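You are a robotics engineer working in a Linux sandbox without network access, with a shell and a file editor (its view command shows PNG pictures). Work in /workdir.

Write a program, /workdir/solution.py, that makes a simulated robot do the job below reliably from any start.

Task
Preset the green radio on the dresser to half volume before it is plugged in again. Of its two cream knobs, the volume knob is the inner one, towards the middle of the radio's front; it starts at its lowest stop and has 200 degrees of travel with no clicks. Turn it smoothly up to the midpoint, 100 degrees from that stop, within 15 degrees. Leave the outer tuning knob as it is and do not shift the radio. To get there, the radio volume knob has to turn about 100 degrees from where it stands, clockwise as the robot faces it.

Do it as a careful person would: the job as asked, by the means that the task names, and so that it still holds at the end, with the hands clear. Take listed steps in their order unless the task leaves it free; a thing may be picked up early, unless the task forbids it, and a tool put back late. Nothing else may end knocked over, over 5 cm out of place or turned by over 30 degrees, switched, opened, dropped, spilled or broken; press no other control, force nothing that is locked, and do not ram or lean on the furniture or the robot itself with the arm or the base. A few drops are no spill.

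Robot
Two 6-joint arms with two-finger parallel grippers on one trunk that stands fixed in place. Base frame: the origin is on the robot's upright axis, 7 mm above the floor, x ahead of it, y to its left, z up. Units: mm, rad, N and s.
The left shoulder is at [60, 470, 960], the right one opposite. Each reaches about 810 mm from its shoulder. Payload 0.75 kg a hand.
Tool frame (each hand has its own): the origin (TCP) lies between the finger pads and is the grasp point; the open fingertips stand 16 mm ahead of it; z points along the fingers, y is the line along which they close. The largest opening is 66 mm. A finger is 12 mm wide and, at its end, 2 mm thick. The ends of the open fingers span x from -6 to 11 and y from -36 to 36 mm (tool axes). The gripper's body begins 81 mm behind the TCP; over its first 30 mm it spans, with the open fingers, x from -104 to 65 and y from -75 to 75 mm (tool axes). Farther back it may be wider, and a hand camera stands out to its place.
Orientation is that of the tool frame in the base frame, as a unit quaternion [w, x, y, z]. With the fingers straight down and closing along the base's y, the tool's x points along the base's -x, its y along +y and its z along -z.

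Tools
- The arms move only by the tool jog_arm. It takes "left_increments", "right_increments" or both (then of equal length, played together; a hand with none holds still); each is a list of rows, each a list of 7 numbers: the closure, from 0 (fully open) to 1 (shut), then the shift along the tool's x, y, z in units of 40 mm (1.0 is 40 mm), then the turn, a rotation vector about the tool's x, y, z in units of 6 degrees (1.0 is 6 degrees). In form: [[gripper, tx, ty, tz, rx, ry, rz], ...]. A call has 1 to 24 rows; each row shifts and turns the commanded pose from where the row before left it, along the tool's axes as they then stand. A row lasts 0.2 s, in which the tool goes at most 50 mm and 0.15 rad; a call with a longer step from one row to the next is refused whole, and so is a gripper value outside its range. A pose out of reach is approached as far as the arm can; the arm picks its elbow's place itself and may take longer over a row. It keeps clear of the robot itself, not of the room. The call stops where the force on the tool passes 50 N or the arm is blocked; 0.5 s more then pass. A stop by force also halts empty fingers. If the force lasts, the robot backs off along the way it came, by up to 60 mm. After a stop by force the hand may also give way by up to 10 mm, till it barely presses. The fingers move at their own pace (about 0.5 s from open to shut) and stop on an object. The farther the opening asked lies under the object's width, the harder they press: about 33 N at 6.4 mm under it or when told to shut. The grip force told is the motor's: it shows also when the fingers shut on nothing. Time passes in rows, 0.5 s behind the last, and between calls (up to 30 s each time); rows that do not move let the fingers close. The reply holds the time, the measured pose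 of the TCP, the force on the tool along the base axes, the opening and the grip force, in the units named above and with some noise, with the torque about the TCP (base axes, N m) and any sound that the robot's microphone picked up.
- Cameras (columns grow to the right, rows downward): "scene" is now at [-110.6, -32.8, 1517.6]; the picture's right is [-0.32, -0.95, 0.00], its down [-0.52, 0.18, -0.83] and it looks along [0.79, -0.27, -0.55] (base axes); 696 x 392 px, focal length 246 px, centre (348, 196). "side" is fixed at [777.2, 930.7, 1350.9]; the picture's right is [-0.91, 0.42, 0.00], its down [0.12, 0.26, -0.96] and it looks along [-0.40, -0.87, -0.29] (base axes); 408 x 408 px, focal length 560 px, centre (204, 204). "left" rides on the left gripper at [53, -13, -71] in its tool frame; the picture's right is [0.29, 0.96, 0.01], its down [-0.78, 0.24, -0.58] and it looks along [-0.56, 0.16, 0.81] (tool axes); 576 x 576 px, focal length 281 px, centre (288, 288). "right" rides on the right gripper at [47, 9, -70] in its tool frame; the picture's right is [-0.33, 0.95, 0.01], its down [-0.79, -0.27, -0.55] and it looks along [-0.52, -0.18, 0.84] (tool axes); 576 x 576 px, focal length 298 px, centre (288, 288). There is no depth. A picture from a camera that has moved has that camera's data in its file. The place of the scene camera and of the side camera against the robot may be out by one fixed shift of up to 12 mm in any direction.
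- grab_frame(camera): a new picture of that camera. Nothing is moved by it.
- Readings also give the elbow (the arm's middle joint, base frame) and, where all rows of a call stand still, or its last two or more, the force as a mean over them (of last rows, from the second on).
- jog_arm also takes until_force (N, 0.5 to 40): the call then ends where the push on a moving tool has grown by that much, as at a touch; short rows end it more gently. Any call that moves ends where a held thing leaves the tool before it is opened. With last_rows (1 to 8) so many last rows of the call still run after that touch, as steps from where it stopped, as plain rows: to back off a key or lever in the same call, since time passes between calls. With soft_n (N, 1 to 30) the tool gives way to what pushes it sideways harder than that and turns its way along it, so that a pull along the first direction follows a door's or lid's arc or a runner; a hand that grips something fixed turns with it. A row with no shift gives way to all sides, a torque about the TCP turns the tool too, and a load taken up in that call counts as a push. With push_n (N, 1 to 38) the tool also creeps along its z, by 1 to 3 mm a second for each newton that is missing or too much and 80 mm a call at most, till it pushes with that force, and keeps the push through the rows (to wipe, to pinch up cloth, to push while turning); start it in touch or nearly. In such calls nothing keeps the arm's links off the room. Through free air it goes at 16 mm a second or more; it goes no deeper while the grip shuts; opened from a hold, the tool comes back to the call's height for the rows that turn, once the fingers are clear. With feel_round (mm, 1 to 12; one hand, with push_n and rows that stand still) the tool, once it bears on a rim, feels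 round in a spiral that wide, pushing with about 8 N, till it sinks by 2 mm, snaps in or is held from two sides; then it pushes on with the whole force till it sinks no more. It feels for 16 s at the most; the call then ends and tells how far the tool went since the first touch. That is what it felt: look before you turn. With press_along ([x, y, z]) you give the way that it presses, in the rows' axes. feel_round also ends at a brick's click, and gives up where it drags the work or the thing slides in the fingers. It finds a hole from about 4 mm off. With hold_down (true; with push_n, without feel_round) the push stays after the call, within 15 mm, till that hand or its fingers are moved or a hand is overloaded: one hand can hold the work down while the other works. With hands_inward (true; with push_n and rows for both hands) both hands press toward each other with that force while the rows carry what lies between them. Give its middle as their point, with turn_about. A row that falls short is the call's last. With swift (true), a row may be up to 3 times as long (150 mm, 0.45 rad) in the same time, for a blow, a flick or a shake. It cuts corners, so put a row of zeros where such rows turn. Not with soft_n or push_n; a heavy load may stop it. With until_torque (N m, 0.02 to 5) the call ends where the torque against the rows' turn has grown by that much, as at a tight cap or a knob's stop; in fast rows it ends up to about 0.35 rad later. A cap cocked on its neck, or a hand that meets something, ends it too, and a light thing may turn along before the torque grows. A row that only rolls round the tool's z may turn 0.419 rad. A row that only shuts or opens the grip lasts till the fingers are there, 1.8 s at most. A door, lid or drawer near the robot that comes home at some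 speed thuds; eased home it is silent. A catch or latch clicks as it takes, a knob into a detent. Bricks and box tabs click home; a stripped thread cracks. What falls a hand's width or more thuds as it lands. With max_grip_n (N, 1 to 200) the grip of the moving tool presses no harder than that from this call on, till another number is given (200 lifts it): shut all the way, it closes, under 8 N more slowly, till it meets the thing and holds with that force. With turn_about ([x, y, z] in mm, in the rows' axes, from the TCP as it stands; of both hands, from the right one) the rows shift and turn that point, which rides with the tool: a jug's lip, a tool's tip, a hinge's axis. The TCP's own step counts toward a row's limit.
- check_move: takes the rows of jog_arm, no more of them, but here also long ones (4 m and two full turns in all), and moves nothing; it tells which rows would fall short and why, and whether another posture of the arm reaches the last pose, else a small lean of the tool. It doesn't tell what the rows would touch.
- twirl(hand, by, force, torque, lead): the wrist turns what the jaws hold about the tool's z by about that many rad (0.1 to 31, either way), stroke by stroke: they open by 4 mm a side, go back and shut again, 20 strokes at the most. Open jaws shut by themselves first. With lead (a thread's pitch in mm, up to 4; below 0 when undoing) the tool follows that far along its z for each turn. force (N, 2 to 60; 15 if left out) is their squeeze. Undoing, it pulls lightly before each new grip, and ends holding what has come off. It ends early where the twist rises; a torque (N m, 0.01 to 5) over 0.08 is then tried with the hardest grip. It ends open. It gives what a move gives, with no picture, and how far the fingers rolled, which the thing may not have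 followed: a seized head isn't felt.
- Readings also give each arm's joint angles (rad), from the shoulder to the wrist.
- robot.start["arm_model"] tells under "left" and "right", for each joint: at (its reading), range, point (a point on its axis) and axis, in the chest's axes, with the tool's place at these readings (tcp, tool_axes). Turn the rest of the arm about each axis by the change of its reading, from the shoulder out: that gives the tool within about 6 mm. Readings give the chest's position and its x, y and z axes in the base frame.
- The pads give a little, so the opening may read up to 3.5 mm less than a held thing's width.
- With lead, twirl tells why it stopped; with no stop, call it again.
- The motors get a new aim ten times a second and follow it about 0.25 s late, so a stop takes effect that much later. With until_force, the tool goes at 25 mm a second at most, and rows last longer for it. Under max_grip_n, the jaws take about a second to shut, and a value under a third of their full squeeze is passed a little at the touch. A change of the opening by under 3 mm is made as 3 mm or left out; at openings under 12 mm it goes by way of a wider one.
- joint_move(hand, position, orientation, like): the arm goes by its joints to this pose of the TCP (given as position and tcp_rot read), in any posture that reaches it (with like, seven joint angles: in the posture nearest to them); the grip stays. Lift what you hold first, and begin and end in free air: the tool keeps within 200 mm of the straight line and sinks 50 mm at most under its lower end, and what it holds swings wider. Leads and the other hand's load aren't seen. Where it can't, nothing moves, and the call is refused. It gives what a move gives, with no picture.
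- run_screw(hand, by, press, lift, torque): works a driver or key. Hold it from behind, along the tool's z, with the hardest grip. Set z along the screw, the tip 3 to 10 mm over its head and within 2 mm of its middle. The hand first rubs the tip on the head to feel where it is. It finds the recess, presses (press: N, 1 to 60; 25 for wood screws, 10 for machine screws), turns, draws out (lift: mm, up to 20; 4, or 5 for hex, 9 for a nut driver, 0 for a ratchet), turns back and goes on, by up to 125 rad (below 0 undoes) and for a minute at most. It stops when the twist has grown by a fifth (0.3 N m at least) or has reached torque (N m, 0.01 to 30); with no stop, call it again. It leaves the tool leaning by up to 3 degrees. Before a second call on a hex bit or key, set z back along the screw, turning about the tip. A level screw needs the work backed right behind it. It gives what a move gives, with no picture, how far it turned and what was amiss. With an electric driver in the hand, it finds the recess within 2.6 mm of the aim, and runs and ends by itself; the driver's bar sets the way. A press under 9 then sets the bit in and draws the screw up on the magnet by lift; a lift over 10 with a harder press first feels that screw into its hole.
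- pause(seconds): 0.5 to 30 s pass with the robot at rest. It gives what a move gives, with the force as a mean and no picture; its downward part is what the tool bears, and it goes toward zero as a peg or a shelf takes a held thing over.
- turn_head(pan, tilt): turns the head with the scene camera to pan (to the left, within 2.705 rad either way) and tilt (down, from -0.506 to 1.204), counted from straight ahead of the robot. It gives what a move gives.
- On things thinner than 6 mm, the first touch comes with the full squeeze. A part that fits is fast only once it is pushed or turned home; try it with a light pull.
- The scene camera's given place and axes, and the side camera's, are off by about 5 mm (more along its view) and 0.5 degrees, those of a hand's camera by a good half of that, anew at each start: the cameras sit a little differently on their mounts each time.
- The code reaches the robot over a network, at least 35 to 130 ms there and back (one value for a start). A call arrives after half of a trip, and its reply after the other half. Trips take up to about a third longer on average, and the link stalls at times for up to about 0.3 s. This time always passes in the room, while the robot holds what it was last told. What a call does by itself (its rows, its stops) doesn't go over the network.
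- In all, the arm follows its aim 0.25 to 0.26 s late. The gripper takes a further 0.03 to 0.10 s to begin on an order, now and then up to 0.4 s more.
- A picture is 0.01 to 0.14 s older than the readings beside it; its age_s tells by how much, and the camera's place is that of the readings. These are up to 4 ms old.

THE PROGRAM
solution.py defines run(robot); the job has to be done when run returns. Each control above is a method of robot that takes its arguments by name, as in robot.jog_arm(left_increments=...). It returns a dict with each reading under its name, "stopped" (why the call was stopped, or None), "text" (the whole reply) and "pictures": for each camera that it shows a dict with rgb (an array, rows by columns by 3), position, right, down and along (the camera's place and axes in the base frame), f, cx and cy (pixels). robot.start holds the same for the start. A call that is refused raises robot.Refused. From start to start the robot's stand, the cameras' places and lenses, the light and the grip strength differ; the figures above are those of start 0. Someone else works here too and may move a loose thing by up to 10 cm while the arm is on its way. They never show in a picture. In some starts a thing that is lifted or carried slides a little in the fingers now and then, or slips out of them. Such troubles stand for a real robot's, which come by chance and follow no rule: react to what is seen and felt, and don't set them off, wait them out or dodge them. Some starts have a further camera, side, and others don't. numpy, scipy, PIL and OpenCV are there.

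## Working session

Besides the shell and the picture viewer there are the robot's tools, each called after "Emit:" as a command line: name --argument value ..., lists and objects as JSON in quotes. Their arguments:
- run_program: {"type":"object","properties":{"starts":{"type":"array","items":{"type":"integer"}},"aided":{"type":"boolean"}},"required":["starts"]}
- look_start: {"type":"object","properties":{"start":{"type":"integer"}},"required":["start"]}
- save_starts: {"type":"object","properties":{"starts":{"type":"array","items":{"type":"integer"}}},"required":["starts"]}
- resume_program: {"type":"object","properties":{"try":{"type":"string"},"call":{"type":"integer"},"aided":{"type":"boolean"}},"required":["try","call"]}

Start 0 reads:
time_s: 0.0
left_position: [292.6, 200.2, 1130.9]
left_tcp_rot: [-0.004, 0.0, 1.0, 0.005]
left_wrist_force: [-0.2, 0.9, -0.8]
left_torque: [0.02, 0.01, -0.01]
left_width: 66.1
left_finger_force: 0.1
left_joint angles: [0.859, 0.028, 0.0, 1.3, 0.0, 1.827, 0.859]
left_elbow: [104.0, 418.9, 1257.9]
right_position: [284.6, -55.9, 1054.5]
right_tcp_rot: [-0.003, -0.001, 1.0, -0.007]
right_wrist_force: [0.1, 0.7, 0.8]
right_torque: [-0.07, 0.01, 0.0]
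right_width: 66.1
right_finger_force: 0.0
right_joint angles: [1.073, 0.424, 0.0, 0.995, 0.0, 1.738, 1.072]
right_elbow: [145.2, -314.0, 1208.8]
chest position: [0.1, -0.0, 960.0]
chest axes: [[1.0, 0.0, 0.0], [0.0, 1.0, 0.0], [0.0, 0.0, 1.0]]
head pan, tilt: [-0.328, 0.585]
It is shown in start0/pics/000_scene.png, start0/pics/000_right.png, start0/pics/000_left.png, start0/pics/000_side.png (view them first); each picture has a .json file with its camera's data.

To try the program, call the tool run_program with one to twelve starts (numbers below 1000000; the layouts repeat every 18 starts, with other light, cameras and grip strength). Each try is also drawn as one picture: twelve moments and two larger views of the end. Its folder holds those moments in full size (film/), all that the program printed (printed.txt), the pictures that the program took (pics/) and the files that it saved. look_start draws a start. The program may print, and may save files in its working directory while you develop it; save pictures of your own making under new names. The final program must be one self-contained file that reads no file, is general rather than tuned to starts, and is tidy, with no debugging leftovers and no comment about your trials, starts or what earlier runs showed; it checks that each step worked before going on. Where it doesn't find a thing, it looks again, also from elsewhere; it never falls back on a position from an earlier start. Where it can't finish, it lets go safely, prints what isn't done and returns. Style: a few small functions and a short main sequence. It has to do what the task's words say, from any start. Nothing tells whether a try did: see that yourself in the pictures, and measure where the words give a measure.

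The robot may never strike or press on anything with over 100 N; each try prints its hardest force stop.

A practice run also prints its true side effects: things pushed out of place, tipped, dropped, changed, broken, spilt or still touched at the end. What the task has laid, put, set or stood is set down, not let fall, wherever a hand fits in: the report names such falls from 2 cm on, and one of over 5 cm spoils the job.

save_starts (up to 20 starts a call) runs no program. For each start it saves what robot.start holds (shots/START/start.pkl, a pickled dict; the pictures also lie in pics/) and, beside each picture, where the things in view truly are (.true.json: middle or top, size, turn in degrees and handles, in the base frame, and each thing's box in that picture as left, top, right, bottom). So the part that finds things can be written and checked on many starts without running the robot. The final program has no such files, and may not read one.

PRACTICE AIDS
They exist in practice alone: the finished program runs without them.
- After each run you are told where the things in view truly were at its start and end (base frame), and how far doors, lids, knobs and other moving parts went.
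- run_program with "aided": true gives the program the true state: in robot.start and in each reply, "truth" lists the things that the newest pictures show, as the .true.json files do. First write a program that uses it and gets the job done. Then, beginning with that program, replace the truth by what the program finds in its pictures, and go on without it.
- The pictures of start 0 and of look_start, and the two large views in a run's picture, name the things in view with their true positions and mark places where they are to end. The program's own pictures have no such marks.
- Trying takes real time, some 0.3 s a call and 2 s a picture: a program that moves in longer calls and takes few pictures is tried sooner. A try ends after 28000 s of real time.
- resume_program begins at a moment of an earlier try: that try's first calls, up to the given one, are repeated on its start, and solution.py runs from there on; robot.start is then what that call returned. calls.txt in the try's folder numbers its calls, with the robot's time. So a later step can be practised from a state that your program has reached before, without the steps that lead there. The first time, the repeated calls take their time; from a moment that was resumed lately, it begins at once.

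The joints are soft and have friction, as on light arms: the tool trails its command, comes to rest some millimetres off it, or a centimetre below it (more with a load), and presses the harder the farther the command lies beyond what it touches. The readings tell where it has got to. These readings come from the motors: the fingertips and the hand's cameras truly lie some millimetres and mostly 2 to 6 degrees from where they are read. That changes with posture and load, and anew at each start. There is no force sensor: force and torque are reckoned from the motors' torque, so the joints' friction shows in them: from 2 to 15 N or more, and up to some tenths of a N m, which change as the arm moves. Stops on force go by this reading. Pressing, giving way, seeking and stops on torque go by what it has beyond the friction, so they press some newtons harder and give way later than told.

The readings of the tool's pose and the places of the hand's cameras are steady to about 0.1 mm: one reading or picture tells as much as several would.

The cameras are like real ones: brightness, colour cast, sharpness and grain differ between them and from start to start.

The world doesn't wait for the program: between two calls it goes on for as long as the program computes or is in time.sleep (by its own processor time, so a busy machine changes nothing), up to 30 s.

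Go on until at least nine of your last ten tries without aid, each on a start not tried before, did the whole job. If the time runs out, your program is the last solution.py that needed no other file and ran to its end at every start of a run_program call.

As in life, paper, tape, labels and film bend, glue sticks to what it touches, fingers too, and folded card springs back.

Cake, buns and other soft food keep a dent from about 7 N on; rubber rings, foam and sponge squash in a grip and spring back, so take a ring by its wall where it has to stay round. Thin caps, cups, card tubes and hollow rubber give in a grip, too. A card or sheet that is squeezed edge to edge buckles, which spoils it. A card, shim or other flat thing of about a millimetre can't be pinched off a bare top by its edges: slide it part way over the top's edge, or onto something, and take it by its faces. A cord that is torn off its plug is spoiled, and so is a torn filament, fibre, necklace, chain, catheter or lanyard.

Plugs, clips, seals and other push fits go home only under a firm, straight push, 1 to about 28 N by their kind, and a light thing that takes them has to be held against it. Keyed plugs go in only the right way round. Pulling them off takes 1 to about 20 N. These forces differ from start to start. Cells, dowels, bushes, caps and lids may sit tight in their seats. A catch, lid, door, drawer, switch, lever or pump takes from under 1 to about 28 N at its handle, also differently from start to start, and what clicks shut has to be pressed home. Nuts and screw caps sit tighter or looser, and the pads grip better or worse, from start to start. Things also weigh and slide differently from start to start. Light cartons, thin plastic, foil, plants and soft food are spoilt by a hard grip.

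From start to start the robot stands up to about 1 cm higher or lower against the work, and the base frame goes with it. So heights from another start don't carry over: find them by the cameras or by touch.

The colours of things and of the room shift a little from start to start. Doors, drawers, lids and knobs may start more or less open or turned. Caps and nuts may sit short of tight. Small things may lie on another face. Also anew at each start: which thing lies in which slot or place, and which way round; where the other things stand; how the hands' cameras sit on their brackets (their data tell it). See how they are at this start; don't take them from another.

```bash
cd /workdir; ls -laR . | head -50; cat start0/pics/*.json
```

```text
.:
total 16
drwxr-xr-x  4 agent agent 4096 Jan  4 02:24 .
drwxr-xr-x 22 root  root  4096 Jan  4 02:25 ..
drwxr-xr-x  2 agent agent 4096 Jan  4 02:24 pics
drwxr-xr-x  3 agent agent 4096 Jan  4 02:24 start0

./pics:
total 8
drwxr-xr-x 2 agent agent 4096 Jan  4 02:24 .
drwxr-xr-x 4 agent agent 4096 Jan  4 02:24 ..

./start0:
total 12
drwxr-xr-x 3 agent agent 4096 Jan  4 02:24 .
drwxr-xr-x 4 agent agent 4096 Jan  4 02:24 ..
drwxr-xr-x 2 agent agent 4096 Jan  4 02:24 pics

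./start0/pics:
total 1696
drwxr-xr-x 2 agent agent   4096 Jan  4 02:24 .
drwxr-xr-x 3 agent agent   4096 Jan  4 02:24 ..
-rw-r--r-- 1 agent agent    193 Jan  1  1970 000_left.json
-rw-r--r-- 1 agent agent 379266 Jan  1  1970 000_left.png
-rw-r--r-- 1 agent agent    198 Jan  1  1970 000_right.json
-rw-r--r-- 1 agent agent 492621 Jan  1  1970 000_right.png
-rw-r--r-- 1 agent agent    197 Jan  1  1970 000_scene.json
-rw-r--r-- 1 agent agent 521739 Jan  1  1970 000_scene.png
-rw-r--r-- 1 agent agent    193 Jan  1  1970 000_side.json
-rw-r--r-- 1 agent agent 307397 Jan  1  1970 000_side.png
{"position": [239.4, 187.4, 1201.4], "right": [-0.2866, 0.9581, 0.0032], "down": [0.7809, 0.2318, 0.58], "along": [0.555, 0.1688, -0.8145], "f": 281.1, "cx": 288.0, "cy": 288.0, "age_s": 0.044}{"position": [237.5, -45.0, 1124.4], "right": [0.3267, 0.9449, -0.0219], "down": [0.7947, -0.2621, 0.5476], "along": [0.5118, -0.1963, -0.8365], "f": 297.8, "cx": 288.0, "cy": 288.0, "age_s": 0.045}{"position": [-110.6, -32.8, 1517.6], "right": [-0.3219, -0.9468, 0.0], "down": [-0.5224, 0.1776, -0.834], "along": [0.7896, -0.2685, -0.5518], "f": 245.5, "cx": 348.0, "cy": 196.0, "age_s": 0.035}{"position": [777.2, 930.7, 1350.9], "right": [-0.9098, 0.4152, 0.0], "down": [0.1204, 0.2638, -0.957], "along": [-0.3973, -0.8707, -0.29], "f": 560.5, "cx": 204.0, "cy": 204.0, "age_s": 0.111}
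```

View /workdir/start0/pics/000_scene.png

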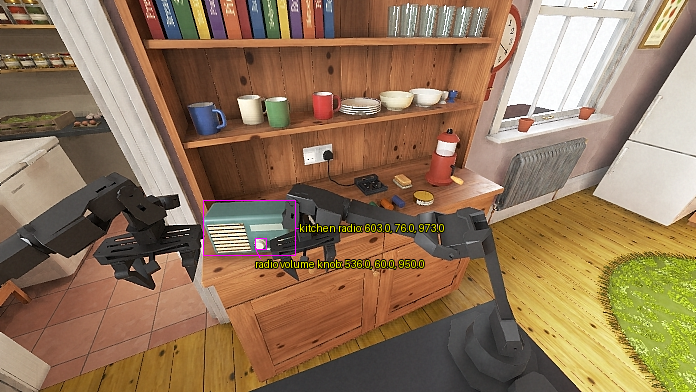

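View /workdir/start0/pics/000_right.png

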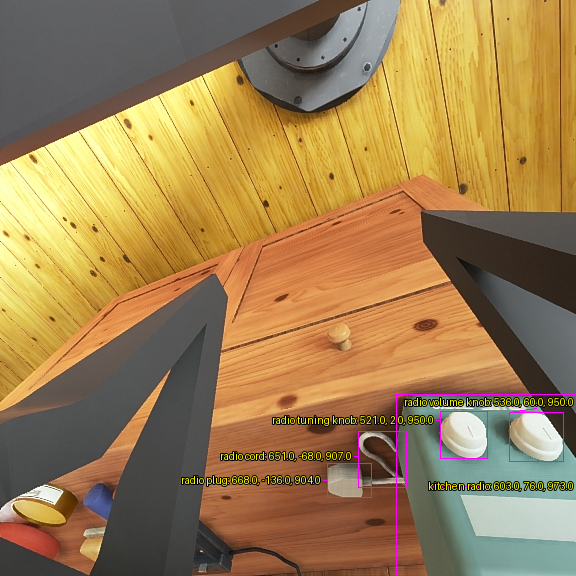

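View /workdir/start0/pics/000_left.png

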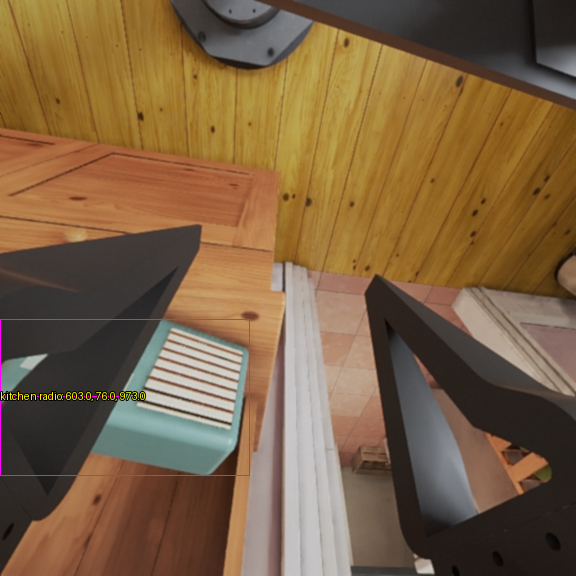

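View /workdir/start0/pics/000_side.png

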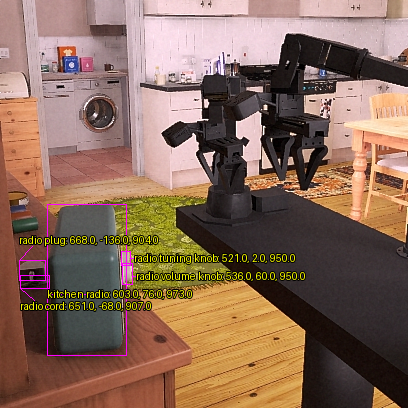

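Emit:
save_starts --starts '[0,1,2,3,4,5,6,7,8,9,10,11,12,13,14,15,16,17]'

```text
shots/0: start.pkl, pics/000_scene.true.json, pics/000_right.true.json, pics/000_left.true.json, pics/000_side.true.json
shots/1: start.pkl, pics/000_scene.true.json, pics/000_right.true.json, pics/000_left.true.json, pics/000_side.true.json
shots/2: start.pkl, pics/000_scene.true.json, pics/000_right.true.json, pics/000_left.true.json, pics/000_side.true.json
shots/3: start.pkl, pics/000_scene.true.json, pics/000_right.true.json, pics/000_left.true.json, pics/000_side.true.json
shots/4: start.pkl, pics/000_scene.true.json, pics/000_right.true.json, pics/000_left.true.json, pics/000_side.true.json
shots/5: start.pkl, pics/000_scene.true.json, pics/000_right.true.json, pics/000_left.true.json, pics/000_side.true.json
shots/6: start.pkl, pics/000_scene.true.json, pics/000_right.true.json, pics/000_left.true.json, pics/000_side.true.json
shots/7: start.pkl, pics/000_scene.true.json, pics/000_right.true.json, pics/000_left.true.json, pics/000_side.true.json
shots/8: start.pkl, pics/000_scene.true.json, pics/000_right.true.json, pics/000_left.true.json, pics/000_side.true.json
shots/9: start.pkl, pics/000_scene.true.json, pics/000_right.true.json, pics/000_left.true.json, pics/000_side.true.json
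shots/10: start.pkl, pics/000_scene.true.json, pics/000_right.true.json, pics/000_left.true.json, pics/000_side.true.json
shots/11: start.pkl, pics/000_scene.true.json, pics/000_right.true.json, pics/000_left.true.json, pics/000_side.true.json
shots/12: start.pkl, pics/000_scene.true.json, pics/000_right.true.json, pics/000_left.true.json, pics/000_side.true.json
shots/13: start.pkl, pics/000_scene.true.json, pics/000_right.true.json, pics/000_left.true.json, pics/000_side.true.json
shots/14: start.pkl, pics/000_scene.true.json, pics/000_right.true.json, pics/000_left.true.json, pics/000_side.true.json
shots/15: start.pkl, pics/000_scene.true.json, pics/000_right.true.json, pics/000_left.true.json, pics/000_side.true.json
shots/16: start.pkl, pics/000_scene.true.json, pics/000_right.true.json, pics/000_left.true.json, pics/000_side.true.json
shots/17: start.pkl, pics/000_scene.true.json, pics/000_right.true.json, pics/000_left.true.json, pics/000_side.true.json
```

```bash
cd /workdir; ls shots/0 shots/0/pics; cat shots/0/pics/*.true.json; python3 -c "
import pickle,pprint
s=pickle.load(open('shots/0/start.pkl','rb'))
for k,v in s.items():
    if k=='pictures':
        for c,p in v.items(): print(c,{a:(b.shape if a=='rgb' else b) for a,b in p.items()})
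    else: print(k, repr(v))
"; nproc; python3 -c "import cv2,scipy,numpy;print(cv2.__version__,scipy.__version__,numpy.__version__)"; python3 --version
```

```text
shots/0:
pics
start.pkl

shots/0/pics:
000_left.json
000_left.png
000_left.true.json
000_right.json
000_right.png
000_right.true.json
000_scene.json
000_scene.png
000_scene.true.json
000_side.json
000_side.png
000_side.true.json
{"time_s": 0.0, "things": [{"name": "radio volume knob", "centre": [536.0, 60.0, 950.0], "handles": [[532.0, 61.0, 950.0]], "moves": "turns", "axis": [0.97, -0.25, 0.0], "pivot": [547.0, 57.0, 950.0], "now": 0.0, "shut_open": [0.0, 200.0]}, {"name": "radio tuning knob", "centre": [521.0, 2.0, 950.0], "handles": [[517.0, 3.0, 950.0]], "moves": "turns", "axis": [0.97, -0.25, 0.0], "pivot": [532.0, -1.0, 950.0], "now": 0.0, "shut_open": [0.0, 280.0]}, {"name": "kitchen radio", "centre": [603.0, 76.0, 973.0], "size": [260.0, 100.0, 160.0], "yaw": -105.0, "tilt": 0, "foot_top_z": [893.0, 1053.0], "box": [0, 319, 249, 475]}, {"name": "radio cord", "centre": [651.0, -68.0, 907.0], "corners": [[590.0, -96.0, 899.0], [674.0, -104.0, 905.0], [696.0, -25.0, 923.0], [583.0, -71.0, 904.0]], "top_z": 925.0}, {"name": "radio plug", "centre": [668.0, -136.0, 904.0], "size": [48.0, 45.0, 22.0], "yaw": 169.0, "tilt": 0, "foot_top_z": [893.0, 915.0]}]}{"time_s": 0.0, "things": [{"name": "radio volume knob", "centre": [536.0, 60.0, 950.0], "handles": [[532.0, 61.0, 950.0]], "moves": "turns", "axis": [0.97, -0.25, 0.0], "pivot": [547.0, 57.0, 950.0], "now": 0.0, "shut_open": [0.0, 200.0], "box": [509, 412, 563, 461]}, {"name": "radio tuning knob", "centre": [521.0, 2.0, 950.0], "handles": [[517.0, 3.0, 950.0]], "moves": "turns", "axis": [0.97, -0.25, 0.0], "pivot": [532.0, -1.0, 950.0], "now": 0.0, "shut_open":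 [0.0, 280.0], "box": [440, 411, 487, 458]}, {"name": "kitchen radio", "centre": [603.0, 76.0, 973.0], "size": [260.0, 100.0, 160.0], "yaw": -105.0, "tilt": 0, "foot_top_z": [893.0, 1053.0], "box": [396, 394, 576, 576]}, {"name": "radio cord", "centre": [651.0, -68.0, 907.0], "corners": [[590.0, -96.0, 899.0], [674.0, -104.0, 905.0], [696.0, -25.0, 923.0], [583.0, -71.0, 904.0]], "top_z": 925.0, "box": [358, 431, 406, 487]}, {"name": "radio plug", "centre": [668.0, -136.0, 904.0], "size": [48.0, 45.0, 22.0], "yaw": 169.0, "tilt": 0, "foot_top_z": [893.0, 915.0], "box": [327, 463, 371, 497]}]}{"time_s": 0.0, "things": [{"name": "radio volume knob", "centre": [536.0, 60.0, 950.0], "handles": [[532.0, 61.0, 950.0]], "moves": "turns", "axis": [0.97, -0.25, 0.0], "pivot": [547.0, 57.0, 950.0], "now": 0.0, "shut_open": [0.0, 200.0], "box": [255, 238, 266, 249]}, {"name": "radio tuning knob", "centre": [521.0, 2.0, 950.0], "handles": [[517.0, 3.0, 950.0]], "moves": "turns", "axis": [0.97, -0.25, 0.0], "pivot": [532.0, -1.0, 950.0], "now": 0.0, "shut_open": [0.0, 280.0]}, {"name": "kitchen radio", "centre": [603.0, 76.0, 973.0], "size": [260.0, 100.0, 160.0], "yaw": -105.0, "tilt": 0, "foot_top_z": [893.0, 1053.0], "box": [203, 200, 295, 255]}, {"name": "radio cord", "centre": [651.0, -68.0, 907.0], "corners": [[590.0, -96.0, 899.0], [674.0, -104.0, 905.0], [696.0, -25.0, 923.0], [583.0, -71.0, 904.0]], "top_z": 925.0}, {"name": "radio plug", "centre": [668.0, -136.0, 904.0], "size": [48.0, 45.0, 22.0], "yaw": 169.0, "tilt": 0, "foot_top_z": [893.0, 915.0]}]}{"time_s": 0.0, "things": [{"name": "radio volume knob", "centre": [536.0, 60.0, 950.0], "handles": [[532.0, 61.0, 950.0]], "moves": "turns", "axis": [0.97, -0.25, 0.0], "pivot": [547.0, 57.0, 950.0], "now": 0.0, "shut_open":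 [0.0, 200.0], "box": [122, 263, 132, 284]}, {"name": "radio tuning knob", "centre": [521.0, 2.0, 950.0], "handles": [[517.0, 3.0, 950.0]], "moves": "turns", "axis": [0.97, -0.25, 0.0], "pivot": [532.0, -1.0, 950.0], "now": 0.0, "shut_open": [0.0, 280.0], "box": [121, 251, 130, 265]}, {"name": "kitchen radio", "centre": [603.0, 76.0, 973.0], "size": [260.0, 100.0, 160.0], "yaw": -105.0, "tilt": 0, "foot_top_z": [893.0, 1053.0], "box": [47, 204, 126, 355]}, {"name": "radio cord", "centre": [651.0, -68.0, 907.0], "corners": [[590.0, -96.0, 899.0], [674.0, -104.0, 905.0], [696.0, -25.0, 923.0], [583.0, -71.0, 904.0]], "top_z": 925.0, "box": [20, 275, 49, 288]}, {"name": "radio plug", "centre": [668.0, -136.0, 904.0], "size": [48.0, 45.0, 22.0], "yaw": 169.0, "tilt": 0, "foot_top_z": [893.0, 915.0], "box": [19, 260, 45, 280]}]}stopped None
text 'time_s: 0.0\nleft_position: [292.6, 200.2, 1130.9]\nleft_tcp_rot: [-0.004, 0.0, 1.0, 0.005]\nleft_wrist_force: [-0.2, 0.9, -0.8]\nleft_torque: [0.02, 0.01, -0.01]\nleft_width: 66.1\nleft_finger_force: 0.1\nleft_joint angles: [0.859, 0.028, 0.0, 1.3, 0.0, 1.827, 0.859]\nleft_elbow: [104.0, 418.9, 1257.9]\nright_position: [284.6, -55.9, 1054.5]\nright_tcp_rot: [-0.003, -0.001, 1.0, -0.007]\nright_wrist_force: [0.1, 0.7, 0.8]\nright_torque: [-0.07, 0.01, 0.0]\nright_width: 66.1\nright_finger_force: 0.0\nright_joint angles: [1.073, 0.424, 0.0, 0.995, 0.0, 1.738, 1.072]\nright_elbow: [145.2, -314.0, 1208.8]\nchest position: [0.1, -0.0, 960.0]\nchest axes: [[1.0, 0.0, 0.0], [0.0, 1.0, 0.0], [0.0, 0.0, 1.0]]\nhead pan, tilt: [-0.328, 0.585]'
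time_s 0.0
left_position [292.6, 200.2, 1130.9]
left_tcp_rot [-0.004, 0.0, 1.0, 0.005]
left_wrist_force [-0.2, 0.9, -0.8]
left_torque [0.02, 0.01, -0.01]
left_width 66.1
left_finger_force 0.1
left_joint angles [0.859, 0.028, 0.0, 1.3, 0.0, 1.827, 0.859]
left_elbow [104.0, 418.9, 1257.9]
right_position [284.6, -55.9, 1054.5]
right_tcp_rot [-0.003, -0.001, 1.0, -0.007]
right_wrist_force [0.1, 0.7, 0.8]
right_torque [-0.07, 0.01, 0.0]
right_width 66.1
right_finger_force 0.0
right_joint angles [1.073, 0.424, 0.0, 0.995, 0.0, 1.738, 1.072]
right_elbow [145.2, -314.0, 1208.8]
chest position [0.1, -0.0, 960.0]
chest axes [[1.0, 0.0, 0.0], [0.0, 1.0, 0.0], [0.0, 0.0, 1.0]]
head pan, tilt [-0.328, 0.585]
scene {'position': array([-110.6,  -32.8, 1517.6]), 'right': array([-0.3219, -0.9468,  0.    ]), 'down': array([-0.5224,  0.1776, -0.834 ]), 'along': array([ 0.7896, -0.2685, -0.5518]), 'f': 245.5, 'cx': 348.0, 'cy': 196.0, 'age_s': 0.035, 'rgb': (392, 696, 3)}
right {'position': array([ 237.5,  -45. , 1124.4]), 'right': array([ 0.3267,  0.9449, -0.0219]), 'down': array([ 0.7947, -0.2621,  0.5476]), 'along': array([ 0.5118, -0.1963, -0.8365]), 'f': 297.8, 'cx': 288.0, 'cy': 288.0, 'age_s': 0.045, 'rgb': (576, 576, 3)}
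left {'position': array([ 239.4,  187.4, 1201.4]), 'right': array([-0.2866,  0.9581,  0.0032]), 'down': array([0.7809, 0.2318, 0.58  ]), 'along': array([ 0.555 ,  0.1688, -0.8145]), 'f': 281.1, 'cx': 288.0, 'cy': 288.0, 'age_s': 0.044, 'rgb': (576, 576, 3)}
side {'position': array([ 777.2,  930.7, 1350.9]), 'right': array([-0.9098,  0.4152,  0.    ]), 'down': array([ 0.1204,  0.2638, -0.957 ]), 'along': array([-0.3973, -0.8707, -0.29  ]), 'f': 560.5, 'cx': 204.0, 'cy': 204.0, 'age_s': 0.111, 'rgb': (408, 408, 3)}
arm_model {'left': {'at': [0.85923, 0.0274, 0.0, 1.3001, 0.00017, 1.82806, 0.85818], 'range': [[-3.05433, 3.05433], [-1.81514, 1.22173], [0.0, 0.0], [0.03491, 3.10669], [-3.05433, 3.05433], [-1.8326, 2.19911], [-3.05433, 3.05433]], 'point': [[60.0, 470.0, -48.1], [60.0, 470.0, 0.0], [60.0, 470.0, 0.0], [104.2, 418.7, 298.3], [231.0, 271.7, 346.4], [294.4, 198.2, 370.5], [293.4, 199.3, 265.8]], 'axis': [[0.0, 0.0, -1.0], [0.7573, 0.653, 0.0], [0.0, 0.0, 0.0], [0.7573, 0.653, 0.0], [-0.6338, 0.735, -0.2409], [0.7574, 0.653, -0.0002], [0.0093, -0.0105, 0.9999]], 'slides': [False, False, False, False, False, False, False], 'tcp': [292.6, 200.3, 170.8], 'tool_axes': [[-1.0, 0.0002, 0.0085], [0.0003, 0.9999, 0.0105], [-0.0085, 0.0105, -0.9999]]}, 'right': {'at': [1.07373, 0.42429, 0.0, 0.99466, 0.00087, 1.73835, 1.07181], 'range': [[-3.05433, 3.05433], [-1.81514, 1.22173], [0.0, 0.0], [0.03491, 3.10669], [-3.05433, 3.05433], [-1.8326, 2.19911], [-3.05433, 3.05433]], 'point': [[60.0, -470.0, -48.0], [60.0, -470.0, 0.0], [60.0, -470.0, 0.0], [144.8, -313.7, 248.9], [239.1, -140.0, 279.1], [286.2, -53.1, 294.3], [285.3, -54.5, 189.5]], 'axis': [[0.0, 0.0, 1.0], [-0.879, 0.4769, 0.0], [0.0, 0.0, 0.0], [-0.879, 0.4769, 0.0], [0.4714, 0.8689, 0.1513], [-0.879, 0.4768, 0.0008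], [-0.0082, -0.0134, -0.9999]], 'slides': [False, False, False, False, False, False, False], 'tcp': [284.6, -55.8, 94.5], 'tool_axes': [[-1.0, -0.0012, 0.0074], [-0.0013, 0.9999, -0.0134], [-0.0074, -0.0134, -0.9999]]}}
2
4.12.0 1.16.1 2.3.5
Python 3.13.15
```

```bash
cd /workdir; cat > /workdir/summ.py <<'E'
import pickle,json,glob,sys
import numpy as np
for i in sorted(int(x.split('/')[1]) for x in glob.glob('shots/*')):
    s=pickle.load(open(f'shots/{i}/start.pkl','rb'))
    T={}
    for f in glob.glob(f'shots/{i}/pics/*.true.json'):
        d=json.load(open(f))
        d=d if isinstance(d,list) else d.get('things',d)
        for t in d: T[t['name']]=t
    print(i,list(s['pictures']),s['left_position'],s['right_position'],s['head pan, tilt'],s['pictures']['scene']['position'])
    for n,t in T.items():
        print('    ',{k:v for k,v in t.items() if k!='box'})
E
python3 summ.py
```

```text
0 ['scene', 'right', 'left', 'side'] [292.6, 200.2, 1130.9] [284.6, -55.9, 1054.5] [-0.328, 0.585] [-110.6  -32.8 1517.6]
     {'name': 'radio volume knob', 'centre': [536.0, 60.0, 950.0], 'handles': [[532.0, 61.0, 950.0]], 'moves': 'turns', 'axis': [0.97, -0.25, 0.0], 'pivot': [547.0, 57.0, 950.0], 'now': 0.0, 'shut_open': [0.0, 200.0]}
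     {'name': 'radio tuning knob', 'centre': [521.0, 2.0, 950.0], 'handles': [[517.0, 3.0, 950.0]], 'moves': 'turns', 'axis': [0.97, -0.25, 0.0], 'pivot': [532.0, -1.0, 950.0], 'now': 0.0, 'shut_open': [0.0, 280.0]}
     {'name': 'kitchen radio', 'centre': [603.0, 76.0, 973.0], 'size': [260.0, 100.0, 160.0], 'yaw': -105.0, 'tilt': 0, 'foot_top_z': [893.0, 1053.0]}
     {'name': 'radio cord', 'centre': [651.0, -68.0, 907.0], 'corners': [[590.0, -96.0, 899.0], [674.0, -104.0, 905.0], [696.0, -25.0, 923.0], [583.0, -71.0, 904.0]], 'top_z': 925.0}
     {'name': 'radio plug', 'centre': [668.0, -136.0, 904.0], 'size': [48.0, 45.0, 22.0], 'yaw': 169.0, 'tilt': 0, 'foot_top_z': [893.0, 915.0]}
1 ['scene', 'right', 'left', 'side'] [271.3, 103.0, 1064.9] [269.8, -106.4, 1065.2] [-0.241, 0.834] [-120.2  -21.3 1493.7]
     {'name': 'radio volume knob', 'centre': [554.0, -24.0, 959.0], 'handles': [[549.0, -23.0, 959.0]], 'moves': 'turns', 'axis': [0.94, -0.35, 0.0], 'pivot': [564.0, -28.0, 959.0], 'now': 0.0, 'shut_open': [0.0, 200.0]}
     {'name': 'radio tuning knob', 'centre': [533.0, -80.0, 959.0], 'handles': [[528.0, -79.0, 959.0]], 'moves': 'turns', 'axis': [0.94, -0.35, 0.0], 'pivot': [543.0, -84.0, 959.0], 'now': 0.0, 'shut_open': [0.0, 280.0]}
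     {'name': 'kitchen radio', 'centre': [622.0, -16.0, 982.0], 'size': [260.0, 100.0, 160.0], 'yaw': -111.0, 'tilt': 0, 'foot_top_z': [902.0, 1062.0]}
     {'name': 'radio cord', 'centre': [645.0, -171.0, 921.0], 'corners': [[588.0, -185.0, 908.0], [692.0, -169.0, 927.0], [692.0, -144.0, 950.0], [586.0, -159.0, 913.0]], 'top_z': 951.0}
     {'name': 'radio plug', 'centre': [653.0, -236.0, 913.0], 'size': [48.0, 45.0, 22.0], 'yaw': -167.0, 'tilt': 0, 'foot_top_z': [902.0, 924.0]}
2 ['scene', 'right', 'left', 'side'] [315.0, 163.5, 1072.5] [280.0, -75.6, 1071.1] [-0.339, 0.752] [-118.2  -31.3 1501.1]
     {'name': 'radio volume knob', 'centre': [539.0, 39.0, 967.0], 'handles': [[534.0, 40.0, 967.0]], 'moves': 'turns', 'axis': [0.96, -0.27, 0.0], 'pivot': [549.0, 36.0, 967.0], 'now': 0.0, 'shut_open': [0.0, 200.0]}
     {'name': 'radio tuning knob', 'centre': [523.0, -19.0, 967.0], 'handles': [[518.0, -18.0, 967.0]], 'moves': 'turns', 'axis': [0.96, -0.27, 0.0], 'pivot': [533.0, -22.0, 967.0], 'now': 0.0, 'shut_open': [0.0, 280.0]}
     {'name': 'kitchen radio', 'centre': [606.0, 53.0, 990.0], 'size': [260.0, 100.0, 160.0], 'yaw': -106.0, 'tilt': 0, 'foot_top_z': [910.0, 1070.0]}
     {'name': 'radio cord', 'centre': [652.0, -92.0, 924.0], 'corners': [[689.0, -130.0, 922.0], [693.0, -49.0, 940.0], [587.0, -88.0, 923.0], [584.0, -113.0, 916.0]], 'top_z': 942.0}
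3 ['scene', 'right', 'left', 'side'] [315.1, 163.5, 1058.9] [307.9, -175.3, 1111.1] [0.241, 0.796] [-118.    21.9 1497.1]
     {'name': 'radio volume knob', 'centre': [604.0, -16.0, 953.0], 'handles': [[599.0, -14.0, 953.0]], 'moves': 'turns', 'axis': [0.93, -0.36, 0.0], 'pivot': [614.0, -20.0, 953.0], 'now': 0.0, 'shut_open': [0.0, 200.0]}
     {'name': 'radio tuning knob', 'centre': [582.0, -72.0, 953.0], 'handles': [[578.0, -70.0, 953.0]], 'moves': 'turns', 'axis': [0.93, -0.36, 0.0], 'pivot': [592.0, -76.0, 953.0], 'now': 0.0, 'shut_open': [0.0, 280.0]}
     {'name': 'kitchen radio', 'centre': [672.0, -8.0, 975.0], 'size': [260.0, 100.0, 160.0], 'yaw': -111.0, 'tilt': 0, 'foot_top_z': [895.0, 1055.0]}
     {'name': 'radio cord', 'centre': [705.0, -156.0, 909.0], 'corners': [[739.0, -197.0, 907.0], [749.0, -117.0, 926.0], [641.0, -147.0, 909.0], [635.0, -171.0, 902.0]], 'top_z': 928.0}
4 ['scene', 'right', 'left', 'side'] [265.0, 118.8, 1089.3] [330.9, -126.6, 1052.9] [0.152, 0.871] [-120.8   13.2 1490.4]
     {'name': 'radio volume knob', 'centre': [538.0, 12.0, 947.0], 'handles': [[533.0, 13.0, 947.0]], 'moves': 'turns', 'axis': [0.97, -0.22, 0.0], 'pivot': [548.0, 10.0, 947.0], 'now': 0.0, 'shut_open': [0.0, 200.0]}
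     {'name': 'radio tuning knob', 'centre': [524.0, -46.0, 947.0], 'handles': [[519.0, -45.0, 947.0]], 'moves': 'turns', 'axis': [0.97, -0.22, 0.0], 'pivot': [534.0, -49.0, 947.0], 'now': 0.0, 'shut_open': [0.0, 280.0]}
     {'name': 'kitchen radio', 'centre': [604.0, 30.0, 970.0], 'size': [260.0, 100.0, 160.0], 'yaw': -103.0, 'tilt': 0, 'foot_top_z': [890.0, 1050.0]}
     {'name': 'radio cord', 'centre': [655.0, -111.0, 904.0], 'corners': [[603.0, -145.0, 897.0], [681.0, -145.0, 902.0], [696.0, -65.0, 920.0], [588.0, -117.0, 901.0]], 'top_z': 922.0}
     {'name': 'radio plug', 'centre': [677.0, -178.0, 901.0], 'size': [48.0, 45.0, 22.0], 'yaw': 173.0, 'tilt': 0, 'foot_top_z': [890.0, 912.0]}
5 ['scene', 'right', 'left', 'side'] [285.0, 57.4, 1097.4] [296.6, -193.7, 1102.7] [0.175, 0.419] [-102.    18.4 1534.9]
     {'name': 'radio volume knob', 'centre': [626.0, -68.0, 957.0], 'handles': [[622.0, -66.0, 957.0]], 'moves': 'turns', 'axis': [0.94, -0.35, 0.0], 'pivot': [636.0, -71.0, 957.0], 'now': 0.0, 'shut_open': [0.0, 200.0]}
     {'name': 'radio tuning knob', 'centre': [605.0, -124.0, 957.0], 'handles': [[600.0, -122.0, 957.0]], 'moves': 'turns', 'axis': [0.94, -0.35, 0.0], 'pivot': [615.0, -128.0, 957.0], 'now': 0.0, 'shut_open': [0.0, 280.0]}
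     {'name': 'kitchen radio', 'centre': [694.0, -59.0, 980.0], 'size': [260.0, 100.0, 160.0], 'yaw': -111.0, 'tilt': 0, 'foot_top_z': [900.0, 1060.0]}
6 ['scene', 'right', 'left', 'side'] [272.0, 101.3, 1060.6] [268.3, -110.2, 1061.3] [0.382, 0.798] [-122.    34.1 1496.9]
     {'name': 'radio volume knob', 'centre': [617.0, 23.0, 956.0], 'handles': [[613.0, 24.0, 956.0]], 'moves': 'turns', 'axis': [0.94, -0.34, 0.0], 'pivot': [627.0, 19.0, 956.0], 'now': 0.0, 'shut_open': [0.0, 200.0]}
     {'name': 'radio tuning knob', 'centre': [597.0, -34.0, 956.0], 'handles': [[592.0, -32.0, 956.0]], 'moves': 'turns', 'axis': [0.94, -0.34, 0.0], 'pivot': [606.0, -37.0, 956.0], 'now': 0.0, 'shut_open': [0.0, 280.0]}
     {'name': 'kitchen radio', 'centre': [685.0, 32.0, 978.0], 'size': [260.0, 100.0, 160.0], 'yaw': -110.0, 'tilt': 0, 'foot_top_z': [898.0, 1058.0]}
7 ['scene', 'right', 'left', 'side'] [364.7, 401.4, 1104.0] [395.3, -470.1, 1035.9] [0.496, 0.714] [-122.4   45.7 1504.7]
     {'name': 'radio volume knob', 'centre': [468.0, 410.0, 962.0], 'handles': [[464.0, 407.0, 962.0]], 'moves': 'turns', 'axis': [0.89, 0.45, 0.0], 'pivot': [478.0, 414.0, 962.0], 'now': 0.0, 'shut_open': [0.0, 200.0]}
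     {'name': 'kitchen radio', 'centre': [508.0, 465.0, 984.0], 'size': [260.0, 100.0, 160.0], 'yaw': -63.0, 'tilt': 0, 'foot_top_z': [904.0, 1064.0]}
     {'name': 'radio tuning knob', 'centre': [495.0, 356.0, 962.0], 'handles': [[491.0, 354.0, 962.0]], 'moves': 'turns', 'axis': [0.89, 0.45, 0.0], 'pivot': [505.0, 361.0, 962.0], 'now': 0.0, 'shut_open': [0.0, 280.0]}
     {'name': 'radio cord', 'centre': [640.0, 389.0, 918.0], 'corners': [[692.0, 387.0, 916.0], [641.0, 449.0, 935.0], [590.0, 349.0, 918.0], [604.0, 328.0, 911.0]], 'top_z': 937.0}
     {'name': 'radio plug', 'centre': [716.0, 365.0, 915.0], 'size': [48.0, 45.0, 22.0], 'yaw': -133.0, 'tilt': 0, 'foot_top_z': [904.0, 926.0]}
     {'name': 'cream mug', 'centre': [723.0, 584.0, 1299.0], 'size': [117.0, 78.0, 90.0], 'yaw': -59.0, 'tilt': 0, 'foot_top_z': [1254.0, 1344.0], 'handles': [[749.0, 540.0, 1305.0]]}
     {'name': 'left dresser drawer', 'centre': [671.0, 398.0, 782.0], 'handles': [[557.0, 277.0, 798.0]], 'moves': 'slides', 'axis': [-0.69, -0.73, 0.0], 'now': 0.0, 'shut_open': [0.0, 323.0]}
8 ['scene', 'right', 'left', 'side'] [286.1, 49.5, 1055.6] [327.0, -260.5, 1096.3] [-0.353, 0.506] [-109.   -36.  1525.6]
     {'name': 'radio volume knob', 'centre': [579.0, -108.0, 950.0], 'handles': [[574.0, -106.0, 950.0]], 'moves': 'turns', 'axis': [0.89, -0.45, 0.0], 'pivot': [588.0, -113.0, 950.0], 'now': 0.0, 'shut_open': [0.0, 200.0]}
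     {'name': 'radio tuning knob', 'centre': [552.0, -162.0, 950.0], 'handles': [[547.0, -160.0, 950.0]], 'moves': 'turns', 'axis': [0.89, -0.45, 0.0], 'pivot': [561.0, -167.0, 950.0], 'now': 0.0, 'shut_open': [0.0, 280.0]}
     {'name': 'kitchen radio', 'centre': [647.0, -107.0, 973.0], 'size': [260.0, 100.0, 160.0], 'yaw': -117.0, 'tilt': 0, 'foot_top_z': [893.0, 1053.0]}
     {'name': 'radio cord', 'centre': [658.0, -242.0, 907.0], 'corners': [[605.0, -275.0, 900.0], [706.0, -217.0, 914.0], [703.0, -198.0, 923.0], [593.0, -252.0, 902.0]], 'top_z': 925.0}
     {'name': 'radio plug', 'centre': [658.0, -305.0, 904.0], 'size': [48.0, 45.0, 22.0], 'yaw': 160.0, 'tilt': 0, 'foot_top_z': [893.0, 915.0]}
9 ['scene', 'right', 'left', 'side'] [264.6, 120.1, 1070.6] [275.4, -92.0, 1069.6] [0.365, 0.625] [-113.4   35.8 1513.5]
     {'name': 'radio volume knob', 'centre': [607.0, 26.0, 964.0], 'handles': [[603.0, 27.0, 964.0]], 'moves': 'turns', 'axis': [0.97, -0.24, 0.0], 'pivot': [617.0, 23.0, 964.0], 'now': 0.0, 'shut_open': [0.0, 200.0]}
     {'name': 'radio tuning knob', 'centre': [593.0, -32.0, 964.0], 'handles': [[588.0, -31.0, 964.0]], 'moves': 'turns', 'axis': [0.97, -0.24, 0.0], 'pivot': [603.0, -35.0, 964.0], 'now': 0.0, 'shut_open': [0.0, 280.0]}
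     {'name': 'kitchen radio', 'centre': [674.0, 43.0, 987.0], 'size': [260.0, 100.0, 160.0], 'yaw': -104.0, 'tilt': 0, 'foot_top_z': [907.0, 1067.0]}
10 ['scene', 'right', 'left', 'side'] [332.6, 122.6, 1053.0] [276.2, -88.7, 1052.6] [-0.311, 0.955] [-129.5  -24.9 1483.3]
     {'name': 'radio volume knob', 'centre': [549.0, 8.0, 947.0], 'handles': [[544.0, 10.0, 947.0]], 'moves': 'turns', 'axis': [0.94, -0.34, 0.0], 'pivot': [559.0, 5.0, 947.0], 'now': 0.0, 'shut_open': [0.0, 200.0]}
     {'name': 'radio tuning knob', 'centre': [528.0, -48.0, 947.0], 'handles': [[524.0, -46.0, 947.0]], 'moves': 'turns', 'axis': [0.94, -0.34, 0.0], 'pivot': [538.0, -52.0, 947.0], 'now': 0.0, 'shut_open': [0.0, 280.0]}
     {'name': 'kitchen radio', 'centre': [617.0, 17.0, 970.0], 'size': [260.0, 100.0, 160.0], 'yaw': -110.0, 'tilt': 0, 'foot_top_z': [890.0, 1050.0]}
     {'name': 'radio cord', 'centre': [645.0, -109.0, 903.0], 'corners': [[598.0, -153.0, 897.0], [682.0, -128.0, 902.0], [670.0, -55.0, 917.0], [580.0, -133.0, 899.0]], 'top_z': 920.0}
     {'name': 'radio plug', 'centre': [674.0, -167.0, 901.0], 'size': [48.0, 45.0, 22.0], 'yaw': 169.0, 'tilt': 0, 'foot_top_z': [890.0, 912.0]}
11 ['scene', 'right', 'left', 'side'] [281.5, 69.2, 1065.0] [269.7, -107.0, 1065.3] [0.209, 0.586] [-107.5   21.2 1517.4]
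     {'name': 'radio volume knob', 'centre': [572.0, -39.0, 960.0], 'handles': [[568.0, -38.0, 960.0]], 'moves': 'turns', 'axis': [0.94, -0.35, 0.0], 'pivot': [582.0, -43.0, 960.0], 'now': 0.0, 'shut_open': [0.0, 200.0]}
     {'name': 'radio tuning knob', 'centre': [551.0, -96.0, 960.0], 'handles': [[547.0, -94.0, 960.0]], 'moves': 'turns', 'axis': [0.94, -0.35, 0.0], 'pivot': [561.0, -99.0, 960.0], 'now': 0.0, 'shut_open': [0.0, 280.0]}
     {'name': 'kitchen radio', 'centre': [640.0, -30.0, 982.0], 'size': [260.0, 100.0, 160.0], 'yaw': -110.0, 'tilt': 0, 'foot_top_z': [902.0, 1062.0]}
     {'name': 'radio cord', 'centre': [674.0, -178.0, 917.0], 'corners': [[708.0, -218.0, 914.0], [717.0, -138.0, 933.0], [610.0, -170.0, 916.0], [605.0, -194.0, 909.0]], 'top_z': 935.0}
12 ['scene', 'right', 'left', 'side'] [362.9, 209.1, 1058.7] [324.6, -141.4, 1058.8] [0.014, 0.871] [-1.1990e+02  1.1000e+00  1.4904e+03]
     {'name': 'radio volume knob', 'centre': [558.0, 46.0, 953.0], 'handles': [[553.0, 48.0, 953.0]], 'moves': 'turns', 'axis': [0.96, -0.28, 0.0], 'pivot': [568.0, 43.0, 953.0], 'now': 0.0, 'shut_open': [0.0, 200.0]}
     {'name': 'radio tuning knob', 'centre': [541.0, -11.0, 953.0], 'handles': [[536.0, -10.0, 953.0]], 'moves': 'turns', 'axis': [0.96, -0.28, 0.0], 'pivot': [551.0, -14.0, 953.0], 'now': 0.0, 'shut_open': [0.0, 280.0]}
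     {'name': 'kitchen radio', 'centre': [625.0, 60.0, 976.0], 'size': [260.0, 100.0, 160.0], 'yaw': -107.0, 'tilt': 0, 'foot_top_z': [896.0, 1056.0]}
     {'name': 'radio cord', 'centre': [672.0, -91.0, 909.0], 'corners': [[719.0, -129.0, 908.0], [713.0, -51.0, 926.0], [605.0, -81.0, 909.0], [606.0, -111.0, 902.0]], 'top_z': 928.0}
     {'name': 'radio plug', 'centre': [727.0, -161.0, 907.0], 'size': [48.0, 45.0, 22.0], 'yaw': -166.0, 'tilt': 0, 'foot_top_z': [896.0, 918.0]}
13 ['scene', 'right', 'left', 'side'] [311.1, 170.9, 1070.3] [262.6, -123.6, 1069.7] [0.264, 0.627] [-110.2   26.2 1513.4]
     {'name': 'radio volume knob', 'centre': [563.0, 12.0, 964.0], 'handles': [[558.0, 13.0, 964.0]], 'moves': 'turns', 'axis': [0.96, -0.3, 0.0], 'pivot': [573.0, 9.0, 964.0], 'now': 0.0, 'shut_open': [0.0, 200.0]}
     {'name': 'radio tuning knob', 'centre': [545.0, -46.0, 964.0], 'handles': [[540.0, -44.0, 964.0]], 'moves': 'turns', 'axis': [0.96, -0.3, 0.0], 'pivot': [555.0, -49.0, 964.0], 'now': 0.0, 'shut_open': [0.0, 280.0]}
     {'name': 'kitchen radio', 'centre': [630.0, 24.0, 986.0], 'size': [260.0, 100.0, 160.0], 'yaw': -107.0, 'tilt': 0, 'foot_top_z': [906.0, 1066.0]}
     {'name': 'radio cord', 'centre': [673.0, -122.0, 920.0], 'corners': [[709.0, -160.0, 918.0], [714.0, -80.0, 937.0], [608.0, -116.0, 920.0], [604.0, -141.0, 913.0]], 'top_z': 939.0}
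14 ['scene', 'right', 'left', 'side'] [269.7, 107.1, 1071.5] [316.3, -159.8, 1072.7] [-0.436, 0.511] [-112.5  -44.  1525.2]
     {'name': 'radio volume knob', 'centre': [572.0, -39.0, 966.0], 'handles': [[568.0, -37.0, 966.0]], 'moves': 'turns', 'axis': [0.94, -0.35, 0.0], 'pivot': [582.0, -43.0, 966.0], 'now': 0.0, 'shut_open': [0.0, 200.0]}
     {'name': 'radio tuning knob', 'centre': [551.0, -95.0, 966.0], 'handles': [[547.0, -93.0, 966.0]], 'moves': 'turns', 'axis': [0.94, -0.35, 0.0], 'pivot': [561.0, -99.0, 966.0], 'now': 0.0, 'shut_open': [0.0, 280.0]}
     {'name': 'kitchen radio', 'centre': [640.0, -30.0, 989.0], 'size': [260.0, 100.0, 160.0], 'yaw': -110.0, 'tilt': 0, 'foot_top_z': [909.0, 1069.0]}
     {'name': 'radio plug', 'centre': [657.0, -235.0, 920.0], 'size': [48.0, 45.0, 22.0], 'yaw': 146.0, 'tilt': 0, 'foot_top_z': [909.0, 931.0]}
     {'name': 'radio cord', 'centre': [672.0, -176.0, 923.0], 'corners': [[616.0, -203.0, 916.0], [724.0, -159.0, 930.0], [725.0, -140.0, 939.0], [602.0, -180.0, 918.0]], 'top_z': 941.0}
15 ['scene', 'right', 'left', 'side'] [347.3, 233.8, 1066.8] [283.6, -62.1, 1064.2] [-0.358, 0.824] [-122.7  -31.6 1494.6]
     {'name': 'radio volume knob', 'centre': [567.0, 50.0, 960.0], 'handles': [[562.0, 52.0, 960.0]], 'moves': 'turns', 'axis': [0.96, -0.28, 0.0], 'pivot': [577.0, 47.0, 960.0], 'now': 0.0, 'shut_open': [0.0, 200.0]}
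     {'name': 'radio tuning knob', 'centre': [550.0, -7.0, 960.0], 'handles': [[545.0, -6.0, 960.0]], 'moves': 'turns', 'axis': [0.96, -0.28, 0.0], 'pivot': [560.0, -10.0, 960.0], 'now': 0.0, 'shut_open': [0.0, 280.0]}
     {'name': 'kitchen radio', 'centre': [634.0, 64.0, 983.0], 'size': [260.0, 100.0, 160.0], 'yaw': -107.0, 'tilt': 0, 'foot_top_z': [903.0, 1063.0]}
     {'name': 'radio cord', 'centre': [673.0, -70.0, 916.0], 'corners': [[617.0, -106.0, 909.0], [709.0, -101.0, 915.0], [704.0, -19.0, 932.0], [609.0, -82.0, 914.0]], 'top_z': 934.0}
16 ['scene', 'right', 'left', 'side'] [265.4, 117.0, 1088.2] [270.6, -104.8, 1095.3] [0.187, 0.606] [-107.7   18.8 1515.6]
     {'name': 'radio volume knob', 'centre': [574.0, 9.0, 960.0], 'handles': [[569.0, 11.0, 960.0]], 'moves': 'turns', 'axis': [0.96, -0.29, 0.0], 'pivot': [584.0, 6.0, 960.0], 'now': 0.0, 'shut_open': [0.0, 200.0]}
     {'name': 'radio tuning knob', 'centre': [556.0, -48.0, 960.0], 'handles': [[552.0, -46.0, 960.0]], 'moves': 'turns', 'axis': [0.96, -0.29, 0.0], 'pivot': [566.0, -51.0, 960.0], 'now': 0.0, 'shut_open': [0.0, 280.0]}
     {'name': 'kitchen radio', 'centre': [641.0, 22.0, 983.0], 'size': [260.0, 100.0, 160.0], 'yaw': -107.0, 'tilt': 0, 'foot_top_z': [903.0, 1063.0]}
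     {'name': 'radio cord', 'centre': [684.0, -124.0, 917.0], 'corners': [[720.0, -162.0, 915.0], [726.0, -82.0, 933.0], [619.0, -118.0, 916.0], [615.0, -143.0, 909.0]], 'top_z': 935.0}
17 ['scene', 'right', 'left', 'side'] [326.0, 140.1, 1053.9] [323.2, -146.1, 1055.2] [-0.169, 0.681] [-110.7  -16.5 1507.9]
     {'name': 'radio volume knob', 'centre': [565.0, 9.0, 949.0], 'handles': [[561.0, 11.0, 949.0]], 'moves': 'turns', 'axis': [0.95, -0.3, 0.0], 'pivot': [575.0, 6.0, 949.0], 'now': 0.0, 'shut_open': [0.0, 200.0]}
     {'name': 'radio tuning knob', 'centre': [547.0, -48.0, 949.0], 'handles': [[543.0, -46.0, 949.0]], 'moves': 'turns', 'axis': [0.95, -0.3, 0.0], 'pivot': [557.0, -51.0, 949.0], 'now': 0.0, 'shut_open': [0.0, 280.0]}
     {'name': 'kitchen radio', 'centre': [633.0, 22.0, 971.0], 'size': [260.0, 100.0, 160.0], 'yaw': -107.0, 'tilt': 0, 'foot_top_z': [891.0, 1051.0]}
     {'name': 'radio cord', 'centre': [671.0, -111.0, 904.0], 'corners': [[613.0, -148.0, 898.0], [712.0, -141.0, 903.0], [700.0, -61.0, 919.0], [605.0, -124.0, 902.0]], 'top_z': 922.0}
     {'name': 'radio plug', 'centre': [712.0, -173.0, 902.0], 'size': [48.0, 45.0, 22.0], 'yaw': 180.0, 'tilt': 0, 'foot_top_z': [891.0, 913.0]}
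```

```bash
cd /workdir; mkdir -p view; cat > mont.py <<'E'
import sys,pickle,numpy as np,cv2
def mont(ims,cols,fn):
    h=max(i.shape[0] for i in ims);w=max(i.shape[1] for i in ims)
    rows=(len(ims)+cols-1)//cols
    M=np.zeros((rows*h,cols*w,3),np.uint8)
    for k,i in enumerate(ims):
        r,c=divmod(k,cols);M[r*h:r*h+i.shape[0],c*w:c*w+i.shape[1]]=i
    cv2.imwrite(fn,M[...,::-1])
if __name__=='__main__':
    cam=sys.argv[1];ims=[]
    for i in sys.argv[4:]:
        s=pickle.load(open(f'shots/{i}/start.pkl','rb'))
        im=s['pictures'][cam]['rgb'].copy()
        cv2.putText(im,str(i),(5,25),0,.9,(255,255,0),2);ims.append(im)
    mont(ims,int(sys.argv[2]),sys.argv[3])
E
python3 mont.py scene 3 view/s_a.png 0 1 2 3 4 5 6 7 8; python3 mont.py scene 3 view/s_b.png 9 10 11 12 13 14 15 16 17
```

```text
(no output)
```

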